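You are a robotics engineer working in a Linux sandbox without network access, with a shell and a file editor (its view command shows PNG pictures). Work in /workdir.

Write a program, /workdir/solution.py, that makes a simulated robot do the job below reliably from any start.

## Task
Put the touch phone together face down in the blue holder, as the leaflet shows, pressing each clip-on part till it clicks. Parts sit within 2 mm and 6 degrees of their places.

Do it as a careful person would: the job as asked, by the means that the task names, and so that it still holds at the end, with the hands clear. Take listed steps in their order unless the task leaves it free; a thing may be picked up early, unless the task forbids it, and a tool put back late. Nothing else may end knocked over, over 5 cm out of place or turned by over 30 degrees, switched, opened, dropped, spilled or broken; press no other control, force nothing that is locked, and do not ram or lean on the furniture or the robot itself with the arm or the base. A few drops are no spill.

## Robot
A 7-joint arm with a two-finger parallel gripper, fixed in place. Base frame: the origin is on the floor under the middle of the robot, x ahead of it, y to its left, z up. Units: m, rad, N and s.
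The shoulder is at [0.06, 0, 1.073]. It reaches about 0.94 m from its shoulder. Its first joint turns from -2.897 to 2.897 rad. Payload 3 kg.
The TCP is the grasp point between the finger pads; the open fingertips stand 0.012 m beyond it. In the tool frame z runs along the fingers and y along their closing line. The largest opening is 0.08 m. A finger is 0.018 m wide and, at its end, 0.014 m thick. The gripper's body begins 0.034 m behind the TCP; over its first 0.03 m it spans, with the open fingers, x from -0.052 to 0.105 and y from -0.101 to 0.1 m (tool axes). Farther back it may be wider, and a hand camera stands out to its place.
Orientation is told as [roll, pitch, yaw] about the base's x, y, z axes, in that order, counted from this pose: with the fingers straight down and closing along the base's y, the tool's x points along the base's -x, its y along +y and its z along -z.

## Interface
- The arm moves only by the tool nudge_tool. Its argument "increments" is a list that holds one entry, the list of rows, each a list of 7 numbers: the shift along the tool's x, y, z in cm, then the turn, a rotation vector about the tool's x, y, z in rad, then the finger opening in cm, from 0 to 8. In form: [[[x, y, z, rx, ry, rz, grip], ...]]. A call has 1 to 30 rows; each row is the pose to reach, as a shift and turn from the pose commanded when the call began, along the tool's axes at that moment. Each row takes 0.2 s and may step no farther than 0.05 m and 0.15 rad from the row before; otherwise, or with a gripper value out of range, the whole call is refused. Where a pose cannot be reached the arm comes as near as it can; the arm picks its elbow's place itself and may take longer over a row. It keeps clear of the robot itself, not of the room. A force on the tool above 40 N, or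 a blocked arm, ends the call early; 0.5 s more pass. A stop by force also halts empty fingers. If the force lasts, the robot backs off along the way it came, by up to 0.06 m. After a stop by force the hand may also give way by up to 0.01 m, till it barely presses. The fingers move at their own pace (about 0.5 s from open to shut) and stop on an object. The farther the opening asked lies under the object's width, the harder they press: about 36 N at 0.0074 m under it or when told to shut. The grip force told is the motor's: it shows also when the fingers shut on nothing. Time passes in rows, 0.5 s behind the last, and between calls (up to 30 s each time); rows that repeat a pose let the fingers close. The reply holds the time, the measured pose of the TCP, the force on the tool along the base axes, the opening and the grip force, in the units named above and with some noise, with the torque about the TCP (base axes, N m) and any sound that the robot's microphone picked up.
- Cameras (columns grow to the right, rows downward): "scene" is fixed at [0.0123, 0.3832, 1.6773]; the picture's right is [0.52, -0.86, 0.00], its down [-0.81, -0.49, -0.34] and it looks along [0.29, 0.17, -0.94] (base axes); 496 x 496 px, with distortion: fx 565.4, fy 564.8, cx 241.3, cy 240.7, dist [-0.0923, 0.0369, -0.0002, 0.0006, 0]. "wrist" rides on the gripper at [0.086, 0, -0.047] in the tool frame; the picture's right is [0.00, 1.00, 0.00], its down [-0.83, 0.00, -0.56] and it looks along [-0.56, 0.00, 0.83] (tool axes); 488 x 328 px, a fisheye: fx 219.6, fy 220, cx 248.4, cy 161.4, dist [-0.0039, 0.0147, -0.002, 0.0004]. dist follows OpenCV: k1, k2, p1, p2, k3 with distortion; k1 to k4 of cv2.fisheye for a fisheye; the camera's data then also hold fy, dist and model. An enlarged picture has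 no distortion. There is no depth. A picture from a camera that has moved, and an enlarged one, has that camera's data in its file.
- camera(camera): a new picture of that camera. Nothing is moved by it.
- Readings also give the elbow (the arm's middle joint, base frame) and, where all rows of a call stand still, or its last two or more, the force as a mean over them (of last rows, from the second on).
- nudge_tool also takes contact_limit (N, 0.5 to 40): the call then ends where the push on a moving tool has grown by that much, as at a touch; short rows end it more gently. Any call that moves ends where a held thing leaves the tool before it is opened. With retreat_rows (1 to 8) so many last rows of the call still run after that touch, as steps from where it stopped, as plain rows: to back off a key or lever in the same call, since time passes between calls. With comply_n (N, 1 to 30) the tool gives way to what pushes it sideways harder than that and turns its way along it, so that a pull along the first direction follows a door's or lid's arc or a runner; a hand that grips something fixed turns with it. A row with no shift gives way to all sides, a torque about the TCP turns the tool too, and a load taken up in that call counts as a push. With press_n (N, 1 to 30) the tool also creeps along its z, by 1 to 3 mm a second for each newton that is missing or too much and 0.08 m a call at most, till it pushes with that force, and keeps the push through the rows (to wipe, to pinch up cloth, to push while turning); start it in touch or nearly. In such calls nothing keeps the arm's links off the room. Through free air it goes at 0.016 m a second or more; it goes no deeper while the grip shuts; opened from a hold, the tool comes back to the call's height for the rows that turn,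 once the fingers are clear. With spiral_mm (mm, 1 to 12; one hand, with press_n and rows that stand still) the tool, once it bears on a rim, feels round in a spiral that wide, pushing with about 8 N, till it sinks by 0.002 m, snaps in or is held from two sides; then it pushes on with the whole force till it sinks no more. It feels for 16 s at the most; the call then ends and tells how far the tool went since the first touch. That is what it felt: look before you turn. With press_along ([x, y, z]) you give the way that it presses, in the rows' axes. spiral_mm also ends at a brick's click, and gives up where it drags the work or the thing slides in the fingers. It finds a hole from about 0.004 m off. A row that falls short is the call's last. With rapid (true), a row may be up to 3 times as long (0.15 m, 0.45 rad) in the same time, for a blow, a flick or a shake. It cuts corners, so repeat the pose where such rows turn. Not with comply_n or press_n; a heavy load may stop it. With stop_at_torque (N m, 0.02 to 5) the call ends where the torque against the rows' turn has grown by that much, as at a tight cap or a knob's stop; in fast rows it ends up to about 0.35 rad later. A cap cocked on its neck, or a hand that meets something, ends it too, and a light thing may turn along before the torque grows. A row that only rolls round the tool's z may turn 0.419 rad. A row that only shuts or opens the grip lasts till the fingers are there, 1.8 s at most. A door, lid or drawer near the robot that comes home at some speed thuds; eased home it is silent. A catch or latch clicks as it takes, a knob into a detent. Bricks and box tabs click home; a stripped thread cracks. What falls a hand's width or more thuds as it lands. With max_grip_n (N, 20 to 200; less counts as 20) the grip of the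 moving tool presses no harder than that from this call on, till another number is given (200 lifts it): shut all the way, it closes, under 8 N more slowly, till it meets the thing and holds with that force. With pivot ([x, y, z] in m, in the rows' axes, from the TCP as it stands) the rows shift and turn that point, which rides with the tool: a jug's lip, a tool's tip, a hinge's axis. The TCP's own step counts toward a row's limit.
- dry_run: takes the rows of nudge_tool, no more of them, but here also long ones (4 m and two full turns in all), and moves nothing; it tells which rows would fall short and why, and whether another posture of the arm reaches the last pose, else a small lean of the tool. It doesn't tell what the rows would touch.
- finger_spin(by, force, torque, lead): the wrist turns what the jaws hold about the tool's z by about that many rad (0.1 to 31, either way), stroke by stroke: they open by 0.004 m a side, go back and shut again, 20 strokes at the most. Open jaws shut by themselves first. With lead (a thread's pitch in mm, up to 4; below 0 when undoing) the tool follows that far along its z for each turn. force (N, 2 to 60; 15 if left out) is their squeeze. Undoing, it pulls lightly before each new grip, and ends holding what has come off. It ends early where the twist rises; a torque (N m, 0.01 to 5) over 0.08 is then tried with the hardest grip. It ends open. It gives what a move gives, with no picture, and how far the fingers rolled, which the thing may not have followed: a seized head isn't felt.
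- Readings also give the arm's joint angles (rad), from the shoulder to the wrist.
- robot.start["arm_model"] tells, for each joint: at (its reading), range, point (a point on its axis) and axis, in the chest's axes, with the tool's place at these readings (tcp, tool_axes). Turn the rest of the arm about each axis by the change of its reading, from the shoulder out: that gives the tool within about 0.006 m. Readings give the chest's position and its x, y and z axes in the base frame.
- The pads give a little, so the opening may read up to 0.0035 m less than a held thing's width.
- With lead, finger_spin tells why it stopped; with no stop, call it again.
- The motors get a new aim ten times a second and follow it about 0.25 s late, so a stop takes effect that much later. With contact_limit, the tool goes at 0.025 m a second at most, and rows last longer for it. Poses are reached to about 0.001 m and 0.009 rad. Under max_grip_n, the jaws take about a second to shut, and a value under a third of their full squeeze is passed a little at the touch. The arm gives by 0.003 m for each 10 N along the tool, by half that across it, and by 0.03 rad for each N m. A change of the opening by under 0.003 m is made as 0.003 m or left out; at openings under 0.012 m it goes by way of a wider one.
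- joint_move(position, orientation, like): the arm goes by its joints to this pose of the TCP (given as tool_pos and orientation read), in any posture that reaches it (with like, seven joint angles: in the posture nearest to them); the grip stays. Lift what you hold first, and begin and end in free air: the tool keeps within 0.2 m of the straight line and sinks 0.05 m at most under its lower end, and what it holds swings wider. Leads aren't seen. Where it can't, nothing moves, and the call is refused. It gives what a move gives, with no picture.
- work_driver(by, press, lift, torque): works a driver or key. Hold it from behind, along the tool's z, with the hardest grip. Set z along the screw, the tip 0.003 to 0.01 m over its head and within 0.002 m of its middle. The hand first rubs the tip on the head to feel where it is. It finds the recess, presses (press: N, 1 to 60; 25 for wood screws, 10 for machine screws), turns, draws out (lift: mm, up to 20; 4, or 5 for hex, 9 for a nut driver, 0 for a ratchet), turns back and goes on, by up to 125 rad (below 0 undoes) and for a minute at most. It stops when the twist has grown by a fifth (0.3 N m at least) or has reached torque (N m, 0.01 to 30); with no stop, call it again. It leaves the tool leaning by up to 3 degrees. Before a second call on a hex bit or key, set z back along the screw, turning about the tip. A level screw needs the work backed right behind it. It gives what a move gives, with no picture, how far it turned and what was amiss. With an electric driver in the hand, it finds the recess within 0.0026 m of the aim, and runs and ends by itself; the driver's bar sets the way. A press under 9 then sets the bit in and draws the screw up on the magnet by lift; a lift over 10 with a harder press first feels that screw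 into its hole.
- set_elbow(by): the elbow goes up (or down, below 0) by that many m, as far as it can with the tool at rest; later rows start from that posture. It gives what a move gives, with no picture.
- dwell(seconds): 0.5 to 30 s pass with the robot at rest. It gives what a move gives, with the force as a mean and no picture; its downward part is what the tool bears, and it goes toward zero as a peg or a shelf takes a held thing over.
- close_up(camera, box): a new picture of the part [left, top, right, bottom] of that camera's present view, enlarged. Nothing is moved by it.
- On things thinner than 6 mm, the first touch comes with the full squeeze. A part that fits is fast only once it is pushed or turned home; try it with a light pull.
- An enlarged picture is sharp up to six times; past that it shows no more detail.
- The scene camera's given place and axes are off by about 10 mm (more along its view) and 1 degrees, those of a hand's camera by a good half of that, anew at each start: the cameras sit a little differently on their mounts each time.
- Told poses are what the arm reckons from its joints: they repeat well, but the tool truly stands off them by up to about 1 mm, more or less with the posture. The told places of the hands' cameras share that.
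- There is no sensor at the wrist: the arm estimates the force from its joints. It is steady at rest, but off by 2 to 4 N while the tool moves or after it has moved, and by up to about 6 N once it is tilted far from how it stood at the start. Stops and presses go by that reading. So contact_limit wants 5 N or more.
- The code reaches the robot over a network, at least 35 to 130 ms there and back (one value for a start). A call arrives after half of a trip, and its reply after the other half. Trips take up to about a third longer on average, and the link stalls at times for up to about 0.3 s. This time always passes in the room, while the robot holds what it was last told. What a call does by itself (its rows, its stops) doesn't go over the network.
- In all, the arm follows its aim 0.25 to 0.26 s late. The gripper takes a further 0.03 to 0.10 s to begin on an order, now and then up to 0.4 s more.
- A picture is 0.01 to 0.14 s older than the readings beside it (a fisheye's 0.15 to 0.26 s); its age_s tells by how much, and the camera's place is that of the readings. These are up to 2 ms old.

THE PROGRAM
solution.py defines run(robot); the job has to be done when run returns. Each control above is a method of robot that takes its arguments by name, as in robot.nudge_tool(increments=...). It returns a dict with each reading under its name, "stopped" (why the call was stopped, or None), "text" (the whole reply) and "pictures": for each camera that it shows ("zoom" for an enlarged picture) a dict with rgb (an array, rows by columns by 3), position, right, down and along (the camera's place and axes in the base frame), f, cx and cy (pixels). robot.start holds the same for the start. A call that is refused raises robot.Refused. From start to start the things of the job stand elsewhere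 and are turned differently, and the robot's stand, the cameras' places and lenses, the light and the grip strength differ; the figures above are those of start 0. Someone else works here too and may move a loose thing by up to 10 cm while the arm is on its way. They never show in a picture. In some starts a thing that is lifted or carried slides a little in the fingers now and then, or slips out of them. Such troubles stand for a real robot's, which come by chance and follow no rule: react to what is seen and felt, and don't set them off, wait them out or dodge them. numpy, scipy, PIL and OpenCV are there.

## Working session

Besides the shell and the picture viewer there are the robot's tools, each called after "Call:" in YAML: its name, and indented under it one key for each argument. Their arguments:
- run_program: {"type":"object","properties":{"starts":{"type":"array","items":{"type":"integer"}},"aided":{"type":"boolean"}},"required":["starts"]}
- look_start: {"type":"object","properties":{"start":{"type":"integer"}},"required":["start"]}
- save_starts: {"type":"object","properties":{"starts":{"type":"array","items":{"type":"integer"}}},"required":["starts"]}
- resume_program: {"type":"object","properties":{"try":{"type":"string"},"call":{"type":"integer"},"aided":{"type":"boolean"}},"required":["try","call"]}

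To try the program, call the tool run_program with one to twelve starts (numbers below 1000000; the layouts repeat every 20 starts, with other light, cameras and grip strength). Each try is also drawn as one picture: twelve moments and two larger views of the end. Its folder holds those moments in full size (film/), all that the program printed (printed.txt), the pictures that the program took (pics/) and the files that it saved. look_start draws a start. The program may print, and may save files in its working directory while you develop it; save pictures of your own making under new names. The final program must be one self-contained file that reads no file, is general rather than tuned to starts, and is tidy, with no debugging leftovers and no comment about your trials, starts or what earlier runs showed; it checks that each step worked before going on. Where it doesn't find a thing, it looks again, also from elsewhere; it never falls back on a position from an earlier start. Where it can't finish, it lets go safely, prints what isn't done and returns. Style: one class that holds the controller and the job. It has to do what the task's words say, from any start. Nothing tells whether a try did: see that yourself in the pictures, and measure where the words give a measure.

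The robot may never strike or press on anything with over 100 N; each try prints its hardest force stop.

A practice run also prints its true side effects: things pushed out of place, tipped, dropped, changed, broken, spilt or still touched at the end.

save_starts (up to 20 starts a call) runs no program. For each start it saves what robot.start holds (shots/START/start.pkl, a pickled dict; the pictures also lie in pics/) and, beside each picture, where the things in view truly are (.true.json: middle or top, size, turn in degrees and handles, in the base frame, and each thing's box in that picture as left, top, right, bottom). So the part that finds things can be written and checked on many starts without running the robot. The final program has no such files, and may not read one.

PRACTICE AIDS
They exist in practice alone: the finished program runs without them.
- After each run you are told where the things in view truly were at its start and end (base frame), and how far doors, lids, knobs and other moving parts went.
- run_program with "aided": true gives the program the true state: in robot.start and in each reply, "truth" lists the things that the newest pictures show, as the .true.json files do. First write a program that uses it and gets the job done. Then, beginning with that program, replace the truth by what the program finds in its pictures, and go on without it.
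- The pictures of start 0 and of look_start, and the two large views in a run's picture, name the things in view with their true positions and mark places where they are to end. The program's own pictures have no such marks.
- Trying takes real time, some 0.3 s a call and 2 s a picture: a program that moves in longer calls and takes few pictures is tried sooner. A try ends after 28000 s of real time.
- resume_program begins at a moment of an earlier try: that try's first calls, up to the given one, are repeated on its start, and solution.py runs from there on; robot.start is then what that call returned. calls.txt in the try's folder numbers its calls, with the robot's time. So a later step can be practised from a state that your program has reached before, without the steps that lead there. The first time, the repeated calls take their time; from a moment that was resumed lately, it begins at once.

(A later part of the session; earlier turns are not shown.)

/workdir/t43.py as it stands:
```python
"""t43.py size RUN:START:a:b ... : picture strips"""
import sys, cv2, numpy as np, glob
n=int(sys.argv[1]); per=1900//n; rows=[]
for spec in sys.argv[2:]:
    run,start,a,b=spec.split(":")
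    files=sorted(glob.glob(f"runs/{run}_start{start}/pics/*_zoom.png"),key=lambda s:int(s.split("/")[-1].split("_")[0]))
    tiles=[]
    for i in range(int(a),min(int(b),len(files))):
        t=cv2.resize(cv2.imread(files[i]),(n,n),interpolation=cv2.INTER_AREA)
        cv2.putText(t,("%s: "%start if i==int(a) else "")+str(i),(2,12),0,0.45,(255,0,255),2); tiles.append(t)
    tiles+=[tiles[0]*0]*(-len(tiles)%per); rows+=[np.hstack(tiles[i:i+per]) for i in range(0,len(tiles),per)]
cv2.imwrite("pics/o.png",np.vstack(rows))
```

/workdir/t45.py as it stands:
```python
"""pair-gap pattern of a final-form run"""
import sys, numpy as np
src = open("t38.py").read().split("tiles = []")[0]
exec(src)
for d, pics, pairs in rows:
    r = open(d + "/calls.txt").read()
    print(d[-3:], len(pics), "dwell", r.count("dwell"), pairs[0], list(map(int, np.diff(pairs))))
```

View /workdir/pics/o.png

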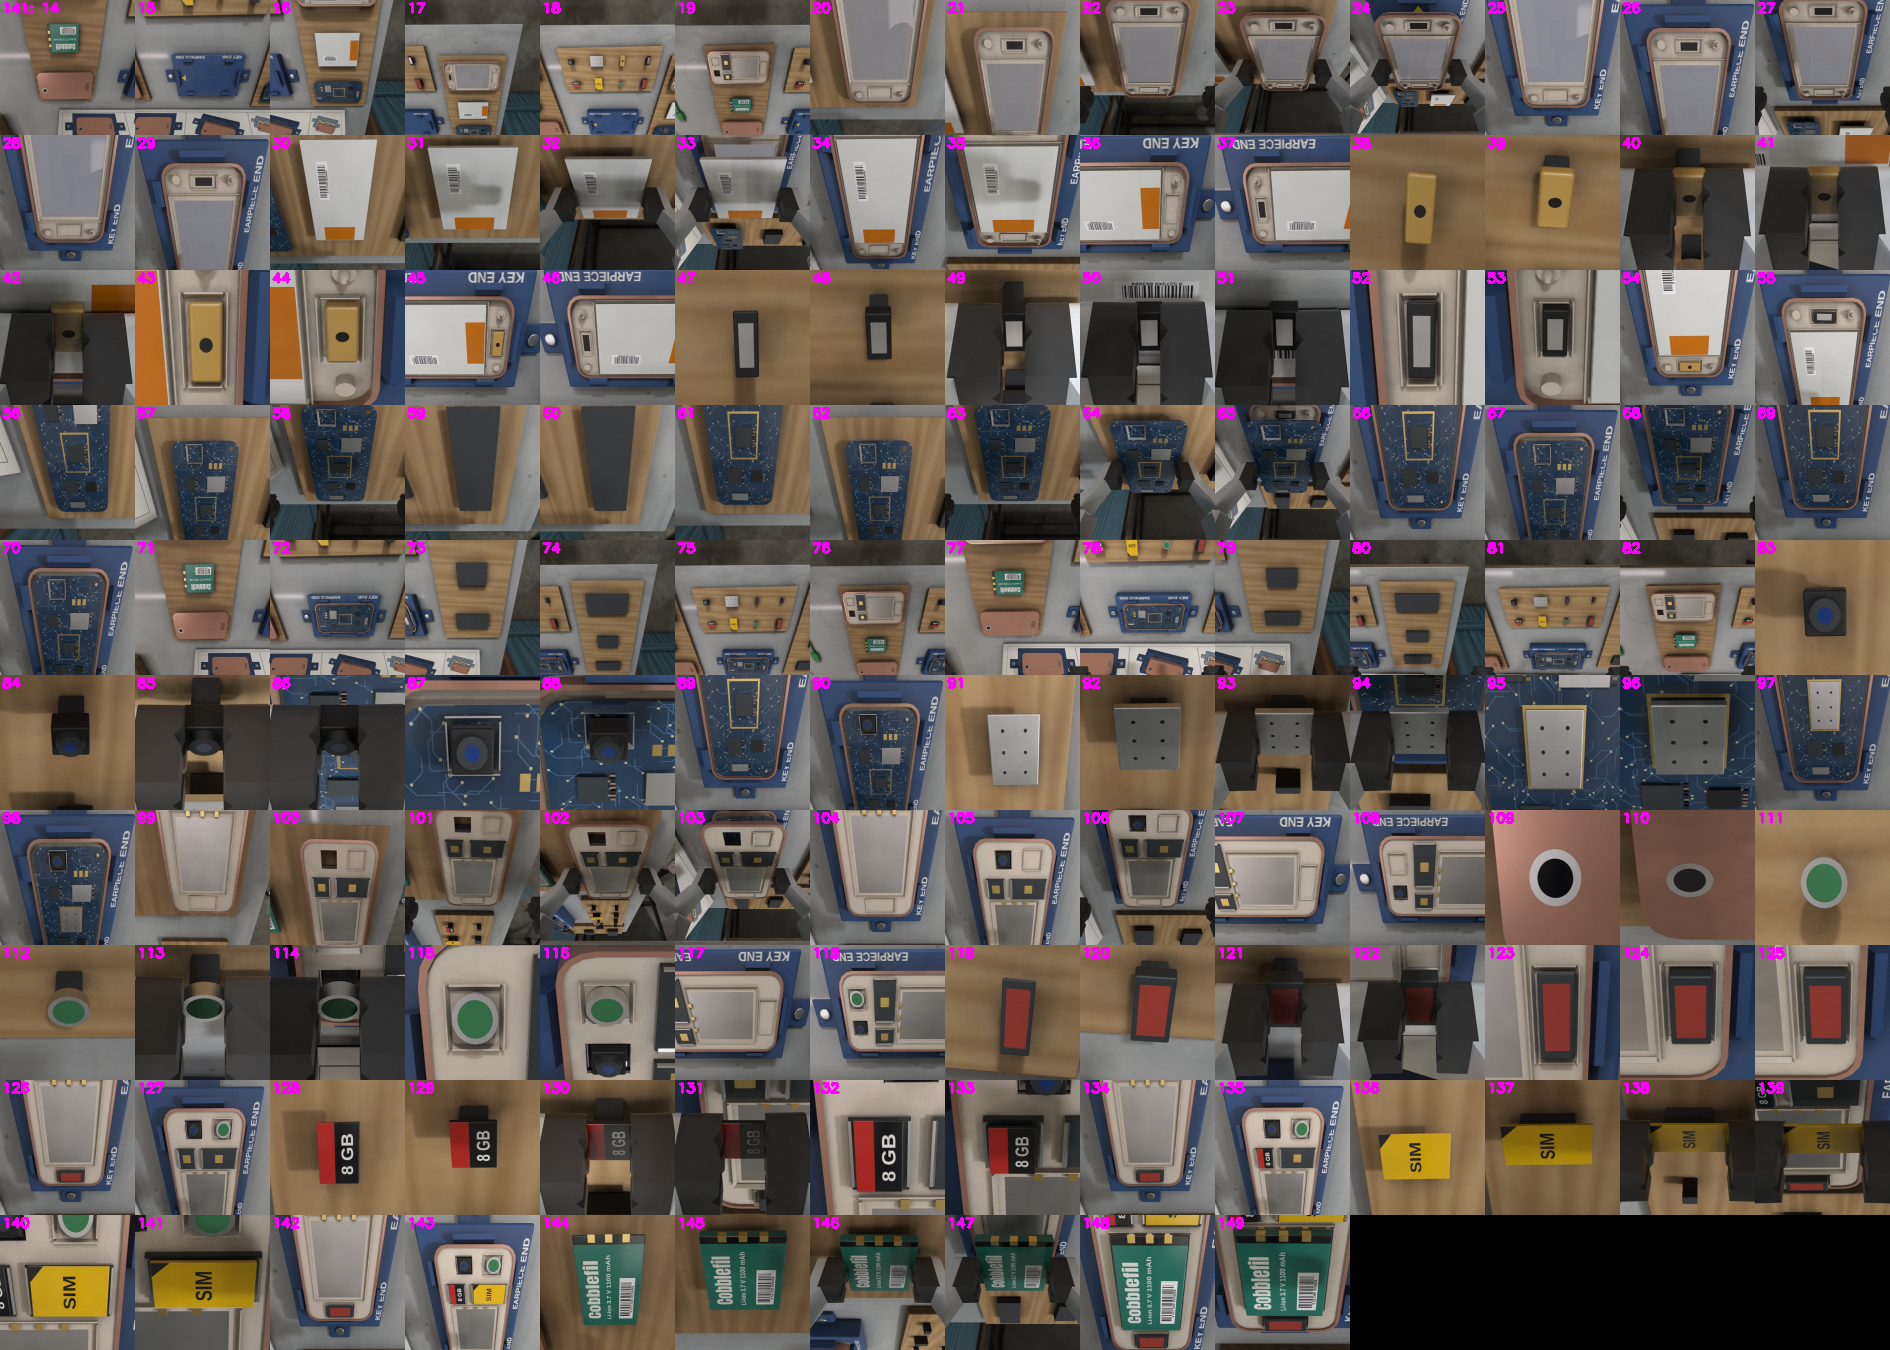

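```bash
cd /workdir && python3 t43.py 135 042:140:93:135 042:145:30:44 042:147:70:84 042:148:76:90 042:148:146:160 042:149:103:117
```

```text
(no output)
```

View /workdir/pics/o.png

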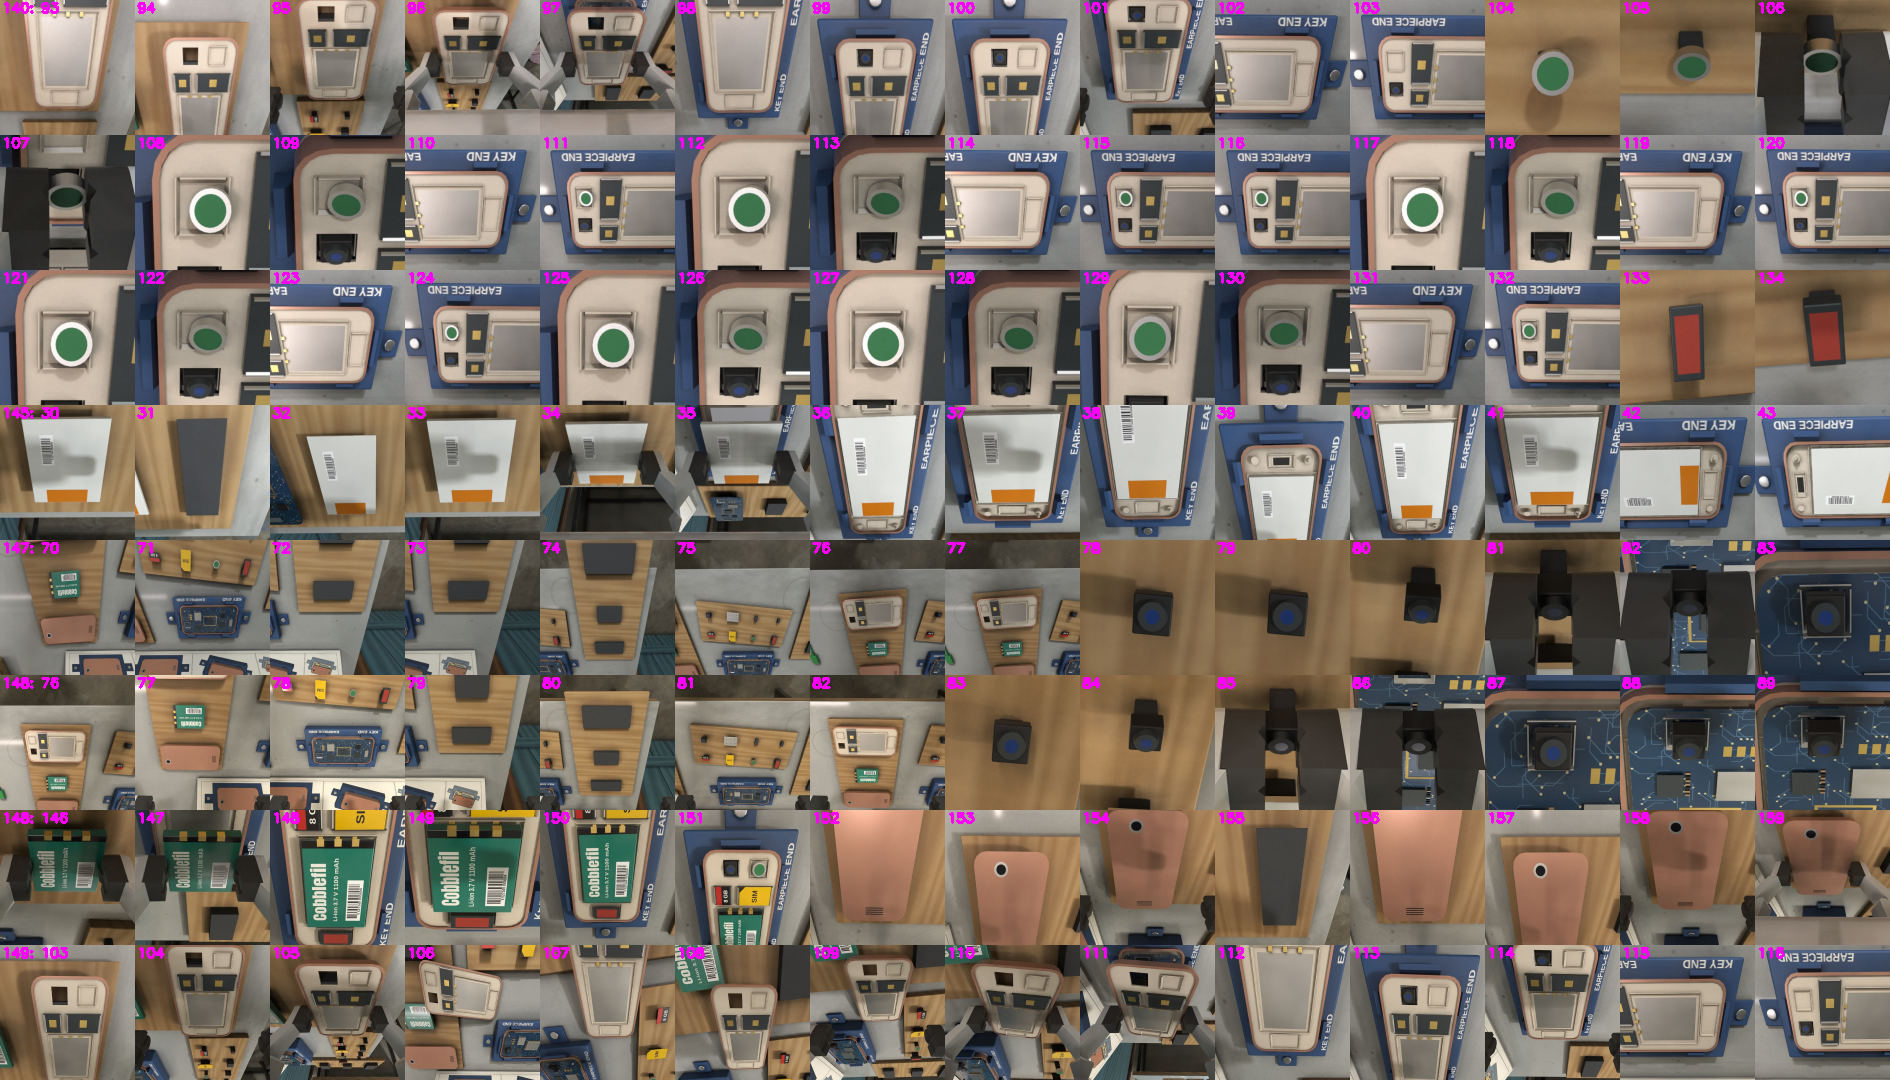

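```bash
cd /workdir; python3 t43.py 310 042:140:106:110 042:140:125:131
```

```text
(no output)
```

View /workdir/pics/o.png

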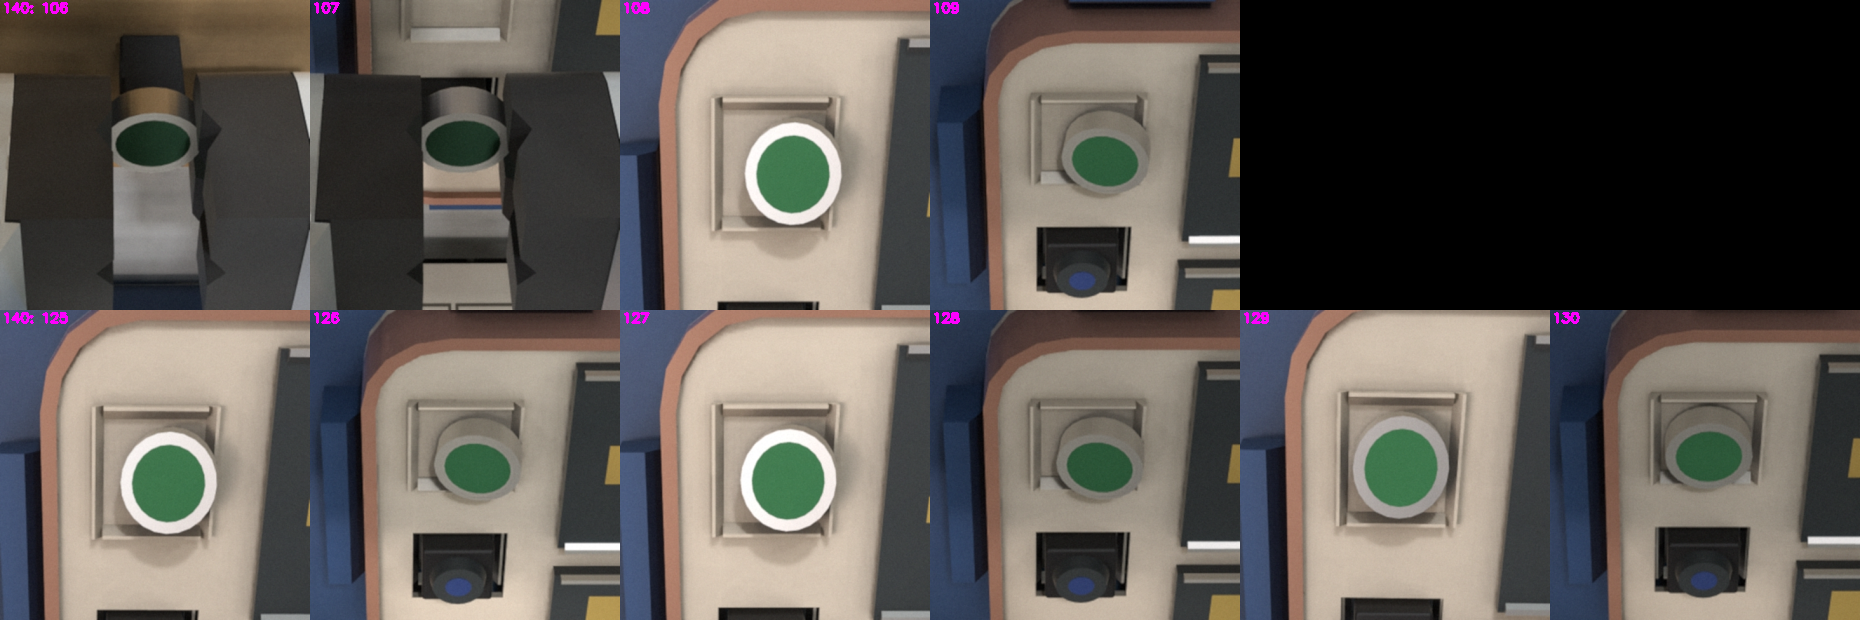

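Call:
run_program:
  starts: [150,151,152,153,154,155,156,157,158,159]

```text
start 150: the program ran to its end; ended at 876 s after 549 calls; force stops 0; side effects: none; picture: runs/043_start150/film.png
truly, at the start (base frame, m): touch panel middle [0.062, 0.695, 0.76], turned -45.0 degrees; white display module middle [0.121, 0.754, 0.757], turned -45.0 degrees; earpiece middle [0.146, 0.595, 0.757], turned -48.0 degrees; home button middle [0.178, 0.559, 0.757], turned -48.0 degrees; main board middle [0.177, 0.811, 0.757], turned -45.0 degrees; ringer middle [0.179, 0.625, 0.758], turned -48.0 degrees; coin motor middle [0.211, 0.589, 0.758], turned -48.0 degrees; shield can middle [0.21, 0.524, 0.757], turned -48.0 degrees; square camera middle [0.242, 0.488, 0.76], turned -48.0 degrees; inner frame middle [0.329, 0.413, 0.759], turned -49.0 degrees; yellow sim card middle [0.243, 0.553, 0.756], turned -48.0 degrees; memory card middle [0.275, 0.518, 0.756], turned -48.0 degrees; teal battery middle [0.392, 0.469, 0.758], turned -49.0 degrees; rose gold cover middle [0.454, 0.523, 0.759], turned -49.0 degrees; small parts rest middle [0.21, 0.556, 0.748], turned -48.0 degrees; frame rest middle [0.392, 0.469, 0.75], turned -49.0 degrees
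truly, at the end (base frame, m): touch panel middle [0.279, 0.662, 0.762], turned -45.0 degrees; inner frame middle [0.279, 0.662, 0.766], turned -45.0 degrees; rose gold cover middle [0.279, 0.662, 0.771], turned -45.0 degrees; small parts rest middle [0.21, 0.556, 0.748], turned -48.0 degrees; panel rest middle [0.122, 0.755, 0.748], turned -45.0 degrees; frame rest middle [0.391, 0.468, 0.75], turned -49.0 degrees; leaflet middle [0.409, 0.79, 0.873], turned -45.0 degrees; green wide plug middle [0.534, 0.38, 0.744], turned -45.0 degrees; green charging lead middle [0.489, 0.298, 0.742]
The phone is put together.

start 151: the program ran to its end; ended at 930 s after 558 calls; force stops 0; side effects: none; picture: runs/043_start151/film.png
truly, at the start (base frame, m): touch panel middle [0.168, 0.73, 0.76], turned -45.0 degrees; white display module middle [0.227, 0.79, 0.757], turned -45.0 degrees; earpiece middle [0.221, 0.616, 0.757], turned -45.0 degrees; home button middle [0.255, 0.582, 0.757], turned -45.0 degrees; main board middle [0.284, 0.846, 0.757], turned -45.0 degrees; ringer middle [0.252, 0.647, 0.758], turned -45.0 degrees; coin motor middle [0.286, 0.613, 0.758], turned -45.0 degrees; shield can middle [0.289, 0.548, 0.757], turned -45.0 degrees; square camera middle [0.323, 0.514, 0.76], turned -45.0 degrees; inner frame middle [0.43, 0.45, 0.759], turned -50.0 degrees; yellow sim card middle [0.32, 0.579, 0.756], turned -45.0 degrees; memory card middle [0.354, 0.545, 0.756], turned -45.0 degrees; teal battery middle [0.495, 0.504, 0.758], turned -50.0 degrees; rose gold cover middle [0.558, 0.556, 0.759], turned -50.0 degrees; small parts rest middle [0.287, 0.58, 0.748], turned -45.0 degrees; frame rest middle [0.495, 0.504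, 0.75], turned -50.0 degrees
truly, at the end (base frame, m): touch panel middle [0.386, 0.697, 0.762], turned -45.0 degrees; inner frame middle [0.386, 0.697, 0.766], turned -45.0 degrees; rose gold cover middle [0.386, 0.697, 0.771], turned -45.0 degrees; small parts rest middle [0.287, 0.581, 0.748], turned -45.0 degrees; panel rest middle [0.228, 0.789, 0.748], turned -45.0 degrees; frame rest middle [0.495, 0.503, 0.75], turned -50.0 degrees; leaflet middle [0.515, 0.826, 0.873], turned -45.0 degrees; green wide plug middle [0.64, 0.415, 0.744], turned -45.0 degrees; green charging lead middle [0.595, 0.334, 0.742]
The phone is put together.

start 152: the program ran to its end; ended at 923 s after 572 calls; force stops 0; side effects: none; picture: runs/043_start152/film.png
truly, at the start (base frame, m): touch panel middle [0.097, 0.73, 0.76], turned -45.0 degrees; white display module middle [0.156, 0.79, 0.757], turned -45.0 degrees; earpiece middle [0.159, 0.643, 0.757], turned -45.0 degrees; home button middle [0.193, 0.609, 0.757], turned -45.0 degrees; main board middle [0.213, 0.846, 0.757], turned -45.0 degrees; ringer middle [0.19, 0.674, 0.758], turned -45.0 degrees; coin motor middle [0.224, 0.64, 0.758], turned -45.0 degrees; shield can middle [0.227, 0.575, 0.757], turned -45.0 degrees; square camera middle [0.261, 0.541, 0.76], turned -45.0 degrees; inner frame middle [0.349, 0.479, 0.759], turned -45.0 degrees; yellow sim card middle [0.258, 0.606, 0.756], turned -45.0 degrees; memory card middle [0.292, 0.572, 0.756], turned -45.0 degrees; teal battery middle [0.408, 0.538, 0.758], turned -45.0 degrees; rose gold cover middle [0.466, 0.596, 0.759], turned -45.0 degrees; frame rest middle [0.408, 0.538, 0.75], turned -45.0 degrees; small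 parts rest middle [0.226, 0.607, 0.748], turned -45.0 degrees
truly, at the end (base frame, m): touch panel middle [0.315, 0.697, 0.762], turned -45.0 degrees; inner frame middle [0.315, 0.697, 0.766], turned -45.0 degrees; rose gold cover middle [0.315, 0.697, 0.771], turned -45.0 degrees; small parts rest middle [0.226, 0.607, 0.748], turned -45.0 degrees; panel rest middle [0.156, 0.789, 0.748], turned -45.0 degrees; frame rest middle [0.409, 0.539, 0.75], turned -45.0 degrees; leaflet middle [0.435, 0.838, 0.873], turned -45.0 degrees; green wide plug middle [0.57, 0.415, 0.744], turned -45.0 degrees; green charging lead middle [0.525, 0.334, 0.742]
The phone is put together.

start 153: the program ran to its end; ended at 872 s after 537 calls; force stops 0; side effects: none; picture: runs/043_start153/film.png
truly, at the start (base frame, m): touch panel middle [0.062, 0.695, 0.76], turned -45.0 degrees; white display module middle [0.121, 0.754, 0.757], turned -45.0 degrees; earpiece middle [0.141, 0.609, 0.757], turned -43.0 degrees; home button middle [0.176, 0.576, 0.757], turned -43.0 degrees; main board middle [0.177, 0.811, 0.757], turned -45.0 degrees; ringer middle [0.172, 0.641, 0.758], turned -43.0 degrees; coin motor middle [0.207, 0.608, 0.758], turned -43.0 degrees; shield can middle [0.211, 0.543, 0.757], turned -43.0 degrees; square camera middle [0.246, 0.51, 0.76], turned -43.0 degrees; inner frame middle [0.321, 0.412, 0.759], turned -43.0 degrees; yellow sim card middle [0.241, 0.575, 0.756], turned -43.0 degrees; memory card middle [0.276, 0.542, 0.756], turned -43.0 degrees; teal battery middle [0.378, 0.474, 0.758], turned -43.0 degrees; rose gold cover middle [0.434, 0.534, 0.759], turned -43.0 degrees; frame rest middle [0.378, 0.474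, 0.75], turned -43.0 degrees; green charging lead middle [0.489, 0.298, 0.742]
truly, at the end (base frame, m): touch panel middle [0.28, 0.662, 0.762], turned -45.0 degrees; inner frame middle [0.28, 0.662, 0.766], turned -45.0 degrees; rose gold cover middle [0.28, 0.662, 0.771], turned -45.0 degrees; small parts rest middle [0.209, 0.576, 0.748], turned -43.0 degrees; panel rest middle [0.121, 0.755, 0.748], turned -45.0 degrees; frame rest middle [0.378, 0.474, 0.75], turned -43.0 degrees; leaflet middle [0.409, 0.79, 0.873], turned -45.0 degrees
The phone is put together.

start 154: the program ran to its end; ended at 1009 s after 621 calls; force stops 0; side effects: none; picture: runs/043_start154/film.png
truly, at the start (base frame, m): touch panel middle [0.168, 0.73, 0.76], turned -45.0 degrees; white display module middle [0.227, 0.79, 0.757], turned -45.0 degrees; earpiece middle [0.228, 0.627, 0.757], turned -45.0 degrees; home button middle [0.262, 0.594, 0.757], turned -45.0 degrees; main board middle [0.284, 0.846, 0.757], turned -45.0 degrees; ringer middle [0.259, 0.659, 0.758], turned -45.0 degrees; coin motor middle [0.293, 0.625, 0.758], turned -45.0 degrees; shield can middle [0.297, 0.56, 0.757], turned -45.0 degrees; square camera middle [0.331, 0.526, 0.76], turned -45.0 degrees; inner frame middle [0.426, 0.457, 0.759], turned -49.0 degrees; yellow sim card middle [0.328, 0.591, 0.756], turned -45.0 degrees; memory card middle [0.362, 0.557, 0.756], turned -45.0 degrees; teal battery middle [0.49, 0.512, 0.758], turned -49.0 degrees; rose gold cover middle [0.552, 0.565, 0.759], turned -49.0 degrees; small parts rest middle [0.295, 0.592, 0.748], turned -45.0 degrees; panel rest middle [0.227, 0.79, 0.748], turned -45.0 degrees
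truly, at the end (base frame, m): touch panel middle [0.386, 0.697, 0.762], turned -45.0 degrees; inner frame middle [0.386, 0.697, 0.766], turned -45.0 degrees; rose gold cover middle [0.386, 0.697, 0.771], turned -45.0 degrees; small parts rest middle [0.295, 0.592, 0.748], turned -45.0 degrees; panel rest middle [0.228, 0.789, 0.748], turned -45.0 degrees; frame rest middle [0.49, 0.511, 0.75], turned -49.0 degrees; leaflet middle [0.515, 0.827, 0.873], turned -45.0 degrees; green wide plug middle [0.64, 0.415, 0.744], turned -45.0 degrees; green charging lead middle [0.595, 0.334, 0.742]
The phone is put together.

start 155: the program ran to its end; ended at 882 s after 530 calls; force stops 0; side effects: none; picture: runs/043_start155/film.png
truly, at the start (base frame, m): touch panel middle [0.168, 0.589, 0.76], turned -45.0 degrees; white display module middle [0.227, 0.648, 0.757], turned -45.0 degrees; earpiece middle [0.227, 0.471, 0.757], turned -41.0 degrees; home button middle [0.263, 0.44, 0.757], turned -41.0 degrees; main board middle [0.284, 0.705, 0.757], turned -45.0 degrees; ringer middle [0.256, 0.505, 0.758], turned -41.0 degrees; coin motor middle [0.292, 0.473, 0.758], turned -41.0 degrees; shield can middle [0.3, 0.409, 0.757], turned -41.0 degrees; square camera middle [0.336, 0.377, 0.76], turned -41.0 degrees; inner frame middle [0.449, 0.299, 0.759], turned -41.0 degrees; yellow sim card middle [0.328, 0.442, 0.756], turned -41.0 degrees; memory card middle [0.365, 0.411, 0.756], turned -41.0 degrees; teal battery middle [0.504, 0.363, 0.758], turned -41.0 degrees; rose gold cover middle [0.558, 0.425, 0.759], turned -41.0 degrees; green charging lead middle [0.595, 0.192, 0.742]; red charging lead middle [0.673, 0.115, 0.742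]
truly, at the end (base frame, m): touch panel middle [0.386, 0.556, 0.762], turned -45.0 degrees; inner frame middle [0.386, 0.556, 0.766], turned -45.0 degrees; rose gold cover middle [0.386, 0.556, 0.771], turned -45.0 degrees; small parts rest middle [0.296, 0.441, 0.748], turned -41.0 degrees; panel rest middle [0.227, 0.649, 0.748], turned -45.0 degrees; frame rest middle [0.504, 0.362, 0.75], turned -41.0 degrees; leaflet middle [0.521, 0.682, 0.873], turned -45.0 degrees; green wide plug middle [0.64, 0.274, 0.744], turned -45.0 degrees; green charging lead middle [0.595, 0.192, 0.742]
The phone is put together.

start 156: the program ran to its end; ended at 821 s after 524 calls; force stops 0; side effects: none; picture: runs/043_start156/film.png
truly, at the start (base frame, m): touch panel middle [0.132, 0.624, 0.76], turned -45.0 degrees; white display module middle [0.192, 0.684, 0.757], turned -45.0 degrees; earpiece middle [0.194, 0.537, 0.757], turned -45.0 degrees; home button middle [0.228, 0.503, 0.757], turned -45.0 degrees; main board middle [0.248, 0.74, 0.757], turned -45.0 degrees; ringer middle [0.226, 0.568, 0.758], turned -45.0 degrees; coin motor middle [0.26, 0.534, 0.758], turned -45.0 degrees; shield can middle [0.262, 0.469, 0.757], turned -45.0 degrees; square camera middle [0.296, 0.435, 0.76], turned -45.0 degrees; inner frame middle [0.379, 0.348, 0.759], turned -44.0 degrees; yellow sim card middle [0.293, 0.5, 0.756], turned -45.0 degrees; memory card middle [0.327, 0.466, 0.756], turned -45.0 degrees; teal battery middle [0.437, 0.408, 0.758], turned -44.0 degrees; rose gold cover middle [0.494, 0.467, 0.759], turned -44.0 degrees
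truly, at the end (base frame, m): touch panel middle [0.35, 0.591, 0.762], turned -45.0 degrees; inner frame middle [0.35, 0.591, 0.766], turned -45.0 degrees; rose gold cover middle [0.35, 0.591, 0.771], turned -45.0 degrees; small parts rest middle [0.261, 0.501, 0.748], turned -45.0 degrees; panel rest middle [0.192, 0.684, 0.748], turned -45.0 degrees; frame rest middle [0.437, 0.408, 0.75], turned -44.0 degrees; leaflet middle [0.479, 0.72, 0.873], turned -45.0 degrees; green wide plug middle [0.605, 0.309, 0.744], turned -45.0 degrees; green charging lead middle [0.56, 0.228, 0.742]
The phone is put together.

start 157: the program ran to its end; ended at 876 s after 553 calls; force stops 0; side effects: none; picture: runs/043_start157/film.png
truly, at the start (base frame, m): touch panel middle [0.585, 0.498, 0.76], turned -90.0 degrees; white display module middle [0.669, 0.498, 0.757], turned -90.0 degrees; earpiece middle [0.567, 0.392, 0.757], turned -90.0 degrees; home button middle [0.567, 0.344, 0.757], turned -90.0 degrees; main board middle [0.749, 0.498, 0.757], turned -90.0 degrees; ringer middle [0.611, 0.392, 0.758], turned -90.0 degrees; coin motor middle [0.611, 0.344, 0.758], turned -90.0 degrees; shield can middle [0.567, 0.296, 0.757], turned -90.0 degrees; inner frame middle [0.566, 0.129, 0.759], turned -88.0 degrees; yellow sim card middle [0.611, 0.296, 0.756], turned -90.0 degrees; memory card middle [0.611, 0.248, 0.756], turned -90.0 degrees; teal battery middle [0.65, 0.131, 0.758], turned -88.0 degrees; rose gold cover middle [0.732, 0.133, 0.759], turned -88.0 degrees; small parts rest middle [0.589, 0.32, 0.748], turned -90.0 degrees; frame rest middle [0.65, 0.131, 0.75], turned -88.0 degrees; panel rest middle [0.669, 0.498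, 0.748], turned -90.0 degrees
truly, at the end (base frame, m): touch panel middle [0.716, 0.321, 0.762], turned -90.0 degrees; inner frame middle [0.716, 0.321, 0.766], turned -90.0 degrees; rose gold cover middle [0.716, 0.321, 0.771], turned -90.0 degrees; small parts rest middle [0.589, 0.32, 0.748], turned -90.0 degrees; panel rest middle [0.668, 0.498, 0.748], turned -90.0 degrees; frame rest middle [0.65, 0.131, 0.75], turned -89.0 degrees; leaflet middle [0.901, 0.349, 0.873], turned -90.0 degrees; green wide plug middle [0.697, -0.059, 0.744], turned -90.0 degrees; green charging lead middle [0.607, -0.085, 0.742]
The phone is put together.

start 158: the program ran to its end; ended at 930 s after 587 calls; force stops 0; side effects: none; picture: runs/043_start158/film.png
truly, at the start (base frame, m): touch panel middle [0.168, 0.73, 0.76], turned -45.0 degrees; white display module middle [0.227, 0.79, 0.757], turned -45.0 degrees; earpiece middle [0.23, 0.643, 0.757], turned -45.0 degrees; home button middle [0.264, 0.609, 0.757], turned -45.0 degrees; main board middle [0.284, 0.846, 0.757], turned -45.0 degrees; ringer middle [0.261, 0.674, 0.758], turned -45.0 degrees; coin motor middle [0.295, 0.64, 0.758], turned -45.0 degrees; shield can middle [0.298, 0.575, 0.757], turned -45.0 degrees; square camera middle [0.332, 0.541, 0.76], turned -45.0 degrees; inner frame middle [0.42, 0.459, 0.759], turned -43.0 degrees; yellow sim card middle [0.329, 0.606, 0.756], turned -45.0 degrees; memory card middle [0.363, 0.572, 0.756], turned -45.0 degrees; teal battery middle [0.478, 0.52, 0.758], turned -43.0 degrees; rose gold cover middle [0.534, 0.58, 0.759], turned -43.0 degrees; frame rest middle [0.478, 0.52, 0.75], turned -43.0 degrees; green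 charging lead middle [0.595, 0.334, 0.742]
truly, at the end (base frame, m): touch panel middle [0.386, 0.697, 0.762], turned -45.0 degrees; inner frame middle [0.386, 0.697, 0.766], turned -45.0 degrees; rose gold cover middle [0.386, 0.697, 0.771], turned -45.0 degrees; small parts rest middle [0.296, 0.608, 0.748], turned -45.0 degrees; panel rest middle [0.229, 0.789, 0.748], turned -46.0 degrees; frame rest middle [0.479, 0.52, 0.75], turned -44.0 degrees; leaflet middle [0.515, 0.826, 0.873], turned -45.0 degrees; green wide plug middle [0.64, 0.415, 0.744], turned -45.0 degrees; green charging lead middle [0.595, 0.334, 0.742]
The phone is put together.

start 159: the program ran to its end; ended at 907 s after 571 calls; force stops 0; side effects: none; picture: runs/043_start159/film.png
truly, at the start (base frame, m): touch panel middle [0.225, 0.718, 0.76], turned -45.0 degrees; white display module middle [0.284, 0.777, 0.757], turned -45.0 degrees; earpiece middle [0.301, 0.643, 0.757], turned -45.0 degrees; home button middle [0.334, 0.609, 0.757], turned -45.0 degrees; main board middle [0.341, 0.834, 0.757], turned -45.0 degrees; ringer middle [0.332, 0.674, 0.758], turned -45.0 degrees; coin motor middle [0.366, 0.64, 0.758], turned -45.0 degrees; shield can middle [0.368, 0.575, 0.757], turned -45.0 degrees; square camera middle [0.402, 0.541, 0.76], turned -45.0 degrees; inner frame middle [0.482, 0.452, 0.759], turned -48.0 degrees; yellow sim card middle [0.4, 0.606, 0.756], turned -45.0 degrees; memory card middle [0.433, 0.572, 0.756], turned -45.0 degrees; teal battery middle [0.544, 0.508, 0.758], turned -48.0 degrees; rose gold cover middle [0.605, 0.562, 0.759], turned -48.0 degrees; green charging lead middle [0.666, 0.334, 0.742];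 red charging lead middle [0.744, 0.256, 0.742]
truly, at the end (base frame, m): touch panel middle [0.456, 0.697, 0.762], turned -45.0 degrees; inner frame middle [0.456, 0.697, 0.766], turned -45.0 degrees; rose gold cover middle [0.456, 0.697, 0.771], turned -45.0 degrees; small parts rest middle [0.367, 0.607, 0.748], turned -45.0 degrees; panel rest middle [0.285, 0.776, 0.748], turned -45.0 degrees; frame rest middle [0.544, 0.508, 0.75], turned -48.0 degrees; leaflet middle [0.585, 0.826, 0.873], turned -45.0 degrees; green wide plug middle [0.711, 0.415, 0.744], turned -45.0 degrees; green charging lead middle [0.666, 0.334, 0.742]
The phone is put together.
```

```bash
cd /workdir; python3 t45.py 043; python3 t38.py 043
```

```text
150 163 dwell 4 12 [13, 4, 8, 9, 4, 9, 12, 3, 15, 8, 7, 3, 8, 8, 8, 8, 8, 11]
151 167 dwell 3 24 [3, 12, 15, 9, 11, 3, 15, 8, 7, 3, 8, 9, 8, 8, 8, 11]
152 171 dwell 3 24 [3, 11, 15, 10, 11, 3, 14, 9, 12, 3, 8, 8, 8, 8, 8, 11]
153 157 dwell 2 24 [3, 8, 9, 9, 12, 3, 14, 8, 7, 3, 8, 8, 8, 8, 8, 11]
154 190 dwell 5 24 [3, 12, 15, 9, 12, 3, 20, 4, 9, 7, 3, 10, 8, 8, 9, 11, 11]
155 158 dwell 3 25 [3, 8, 9, 9, 13, 3, 14, 8, 7, 3, 8, 8, 8, 8, 8, 11]
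156 158 dwell 2 24 [3, 8, 9, 9, 11, 3, 20, 8, 7, 3, 8, 8, 8, 9, 8, 7]
157 168 dwell 3 12 [14, 3, 8, 9, 9, 12, 3, 20, 8, 7, 3, 8, 4, 8, 8, 8, 8, 11]
158 176 dwell 2 24 [3, 11, 15, 4, 9, 12, 3, 20, 8, 7, 3, 8, 8, 8, 8, 8, 11, 2]
159 171 dwell 2 25 [3, 11, 15, 4, 9, 11, 3, 21, 8, 7, 3, 8, 8, 8, 8, 8, 7]
```

View /workdir/pics/o.png

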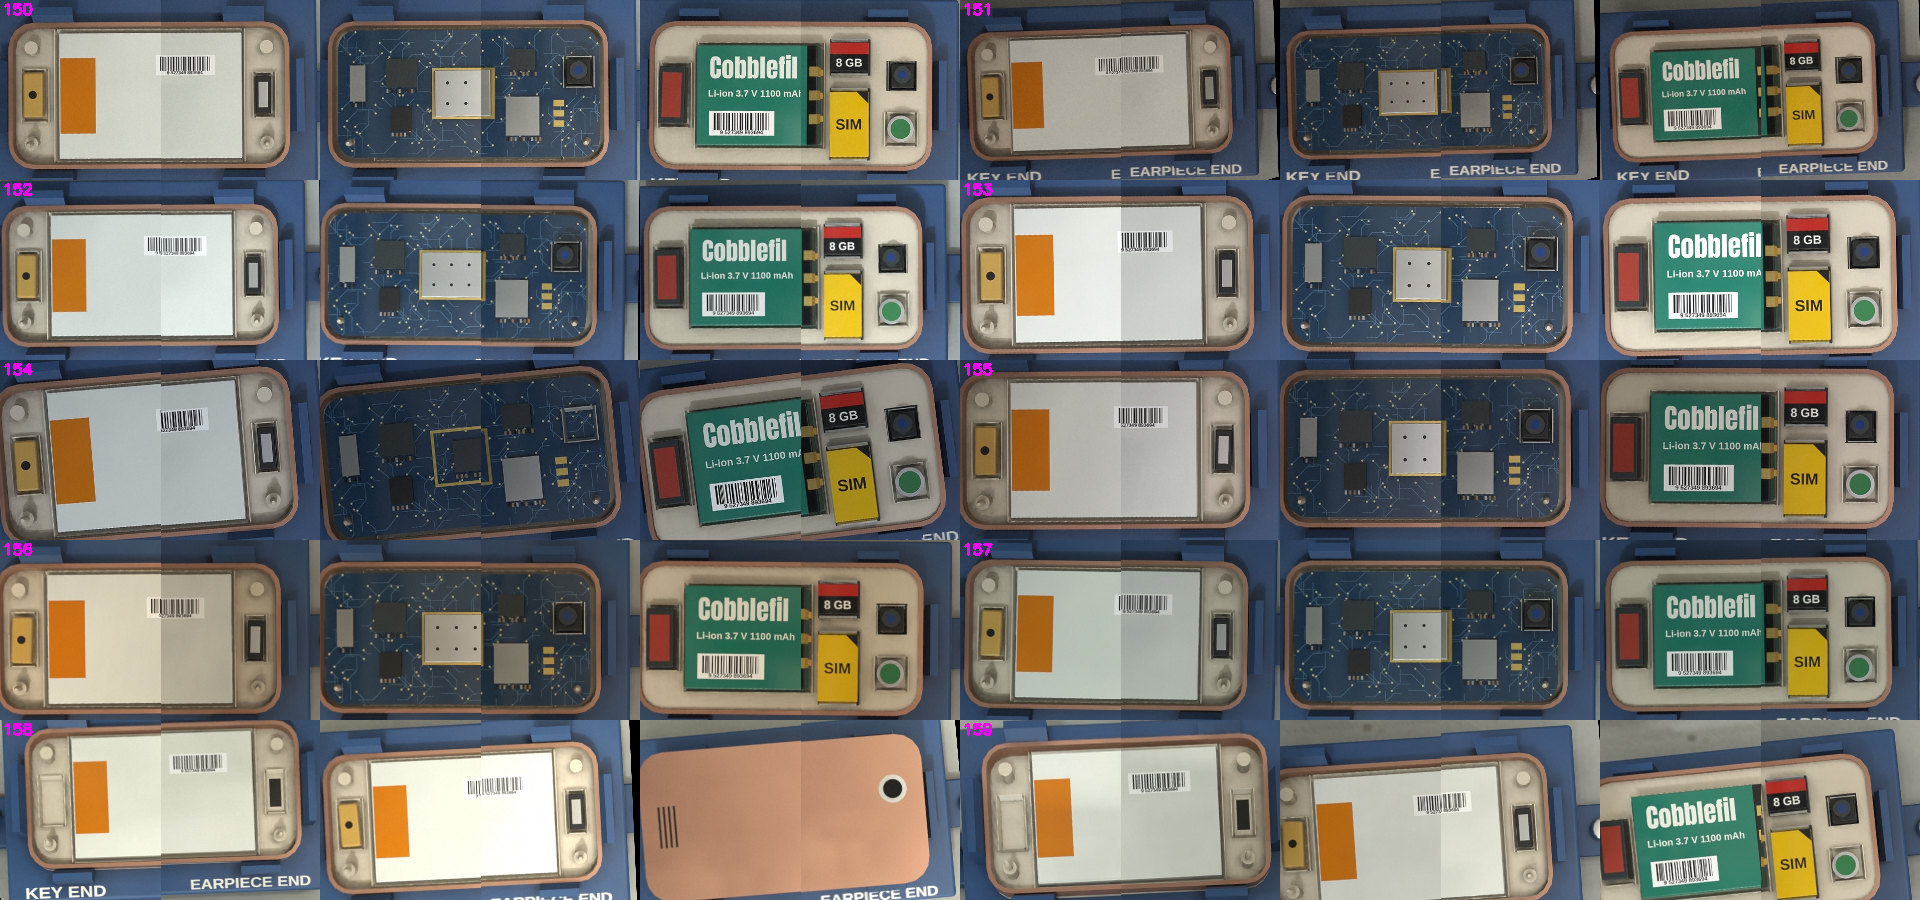

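```bash
cd /workdir && python3 t43.py 135 043:150:39:53 043:152:101:115 043:154:100:128 043:154:162:176 043:157:109:123 043:158:48:62 043:158:97:111 043:158:147:161 043:159:49:63 043:159:99:113 043:159:148:162
```

```text
(no output)
```

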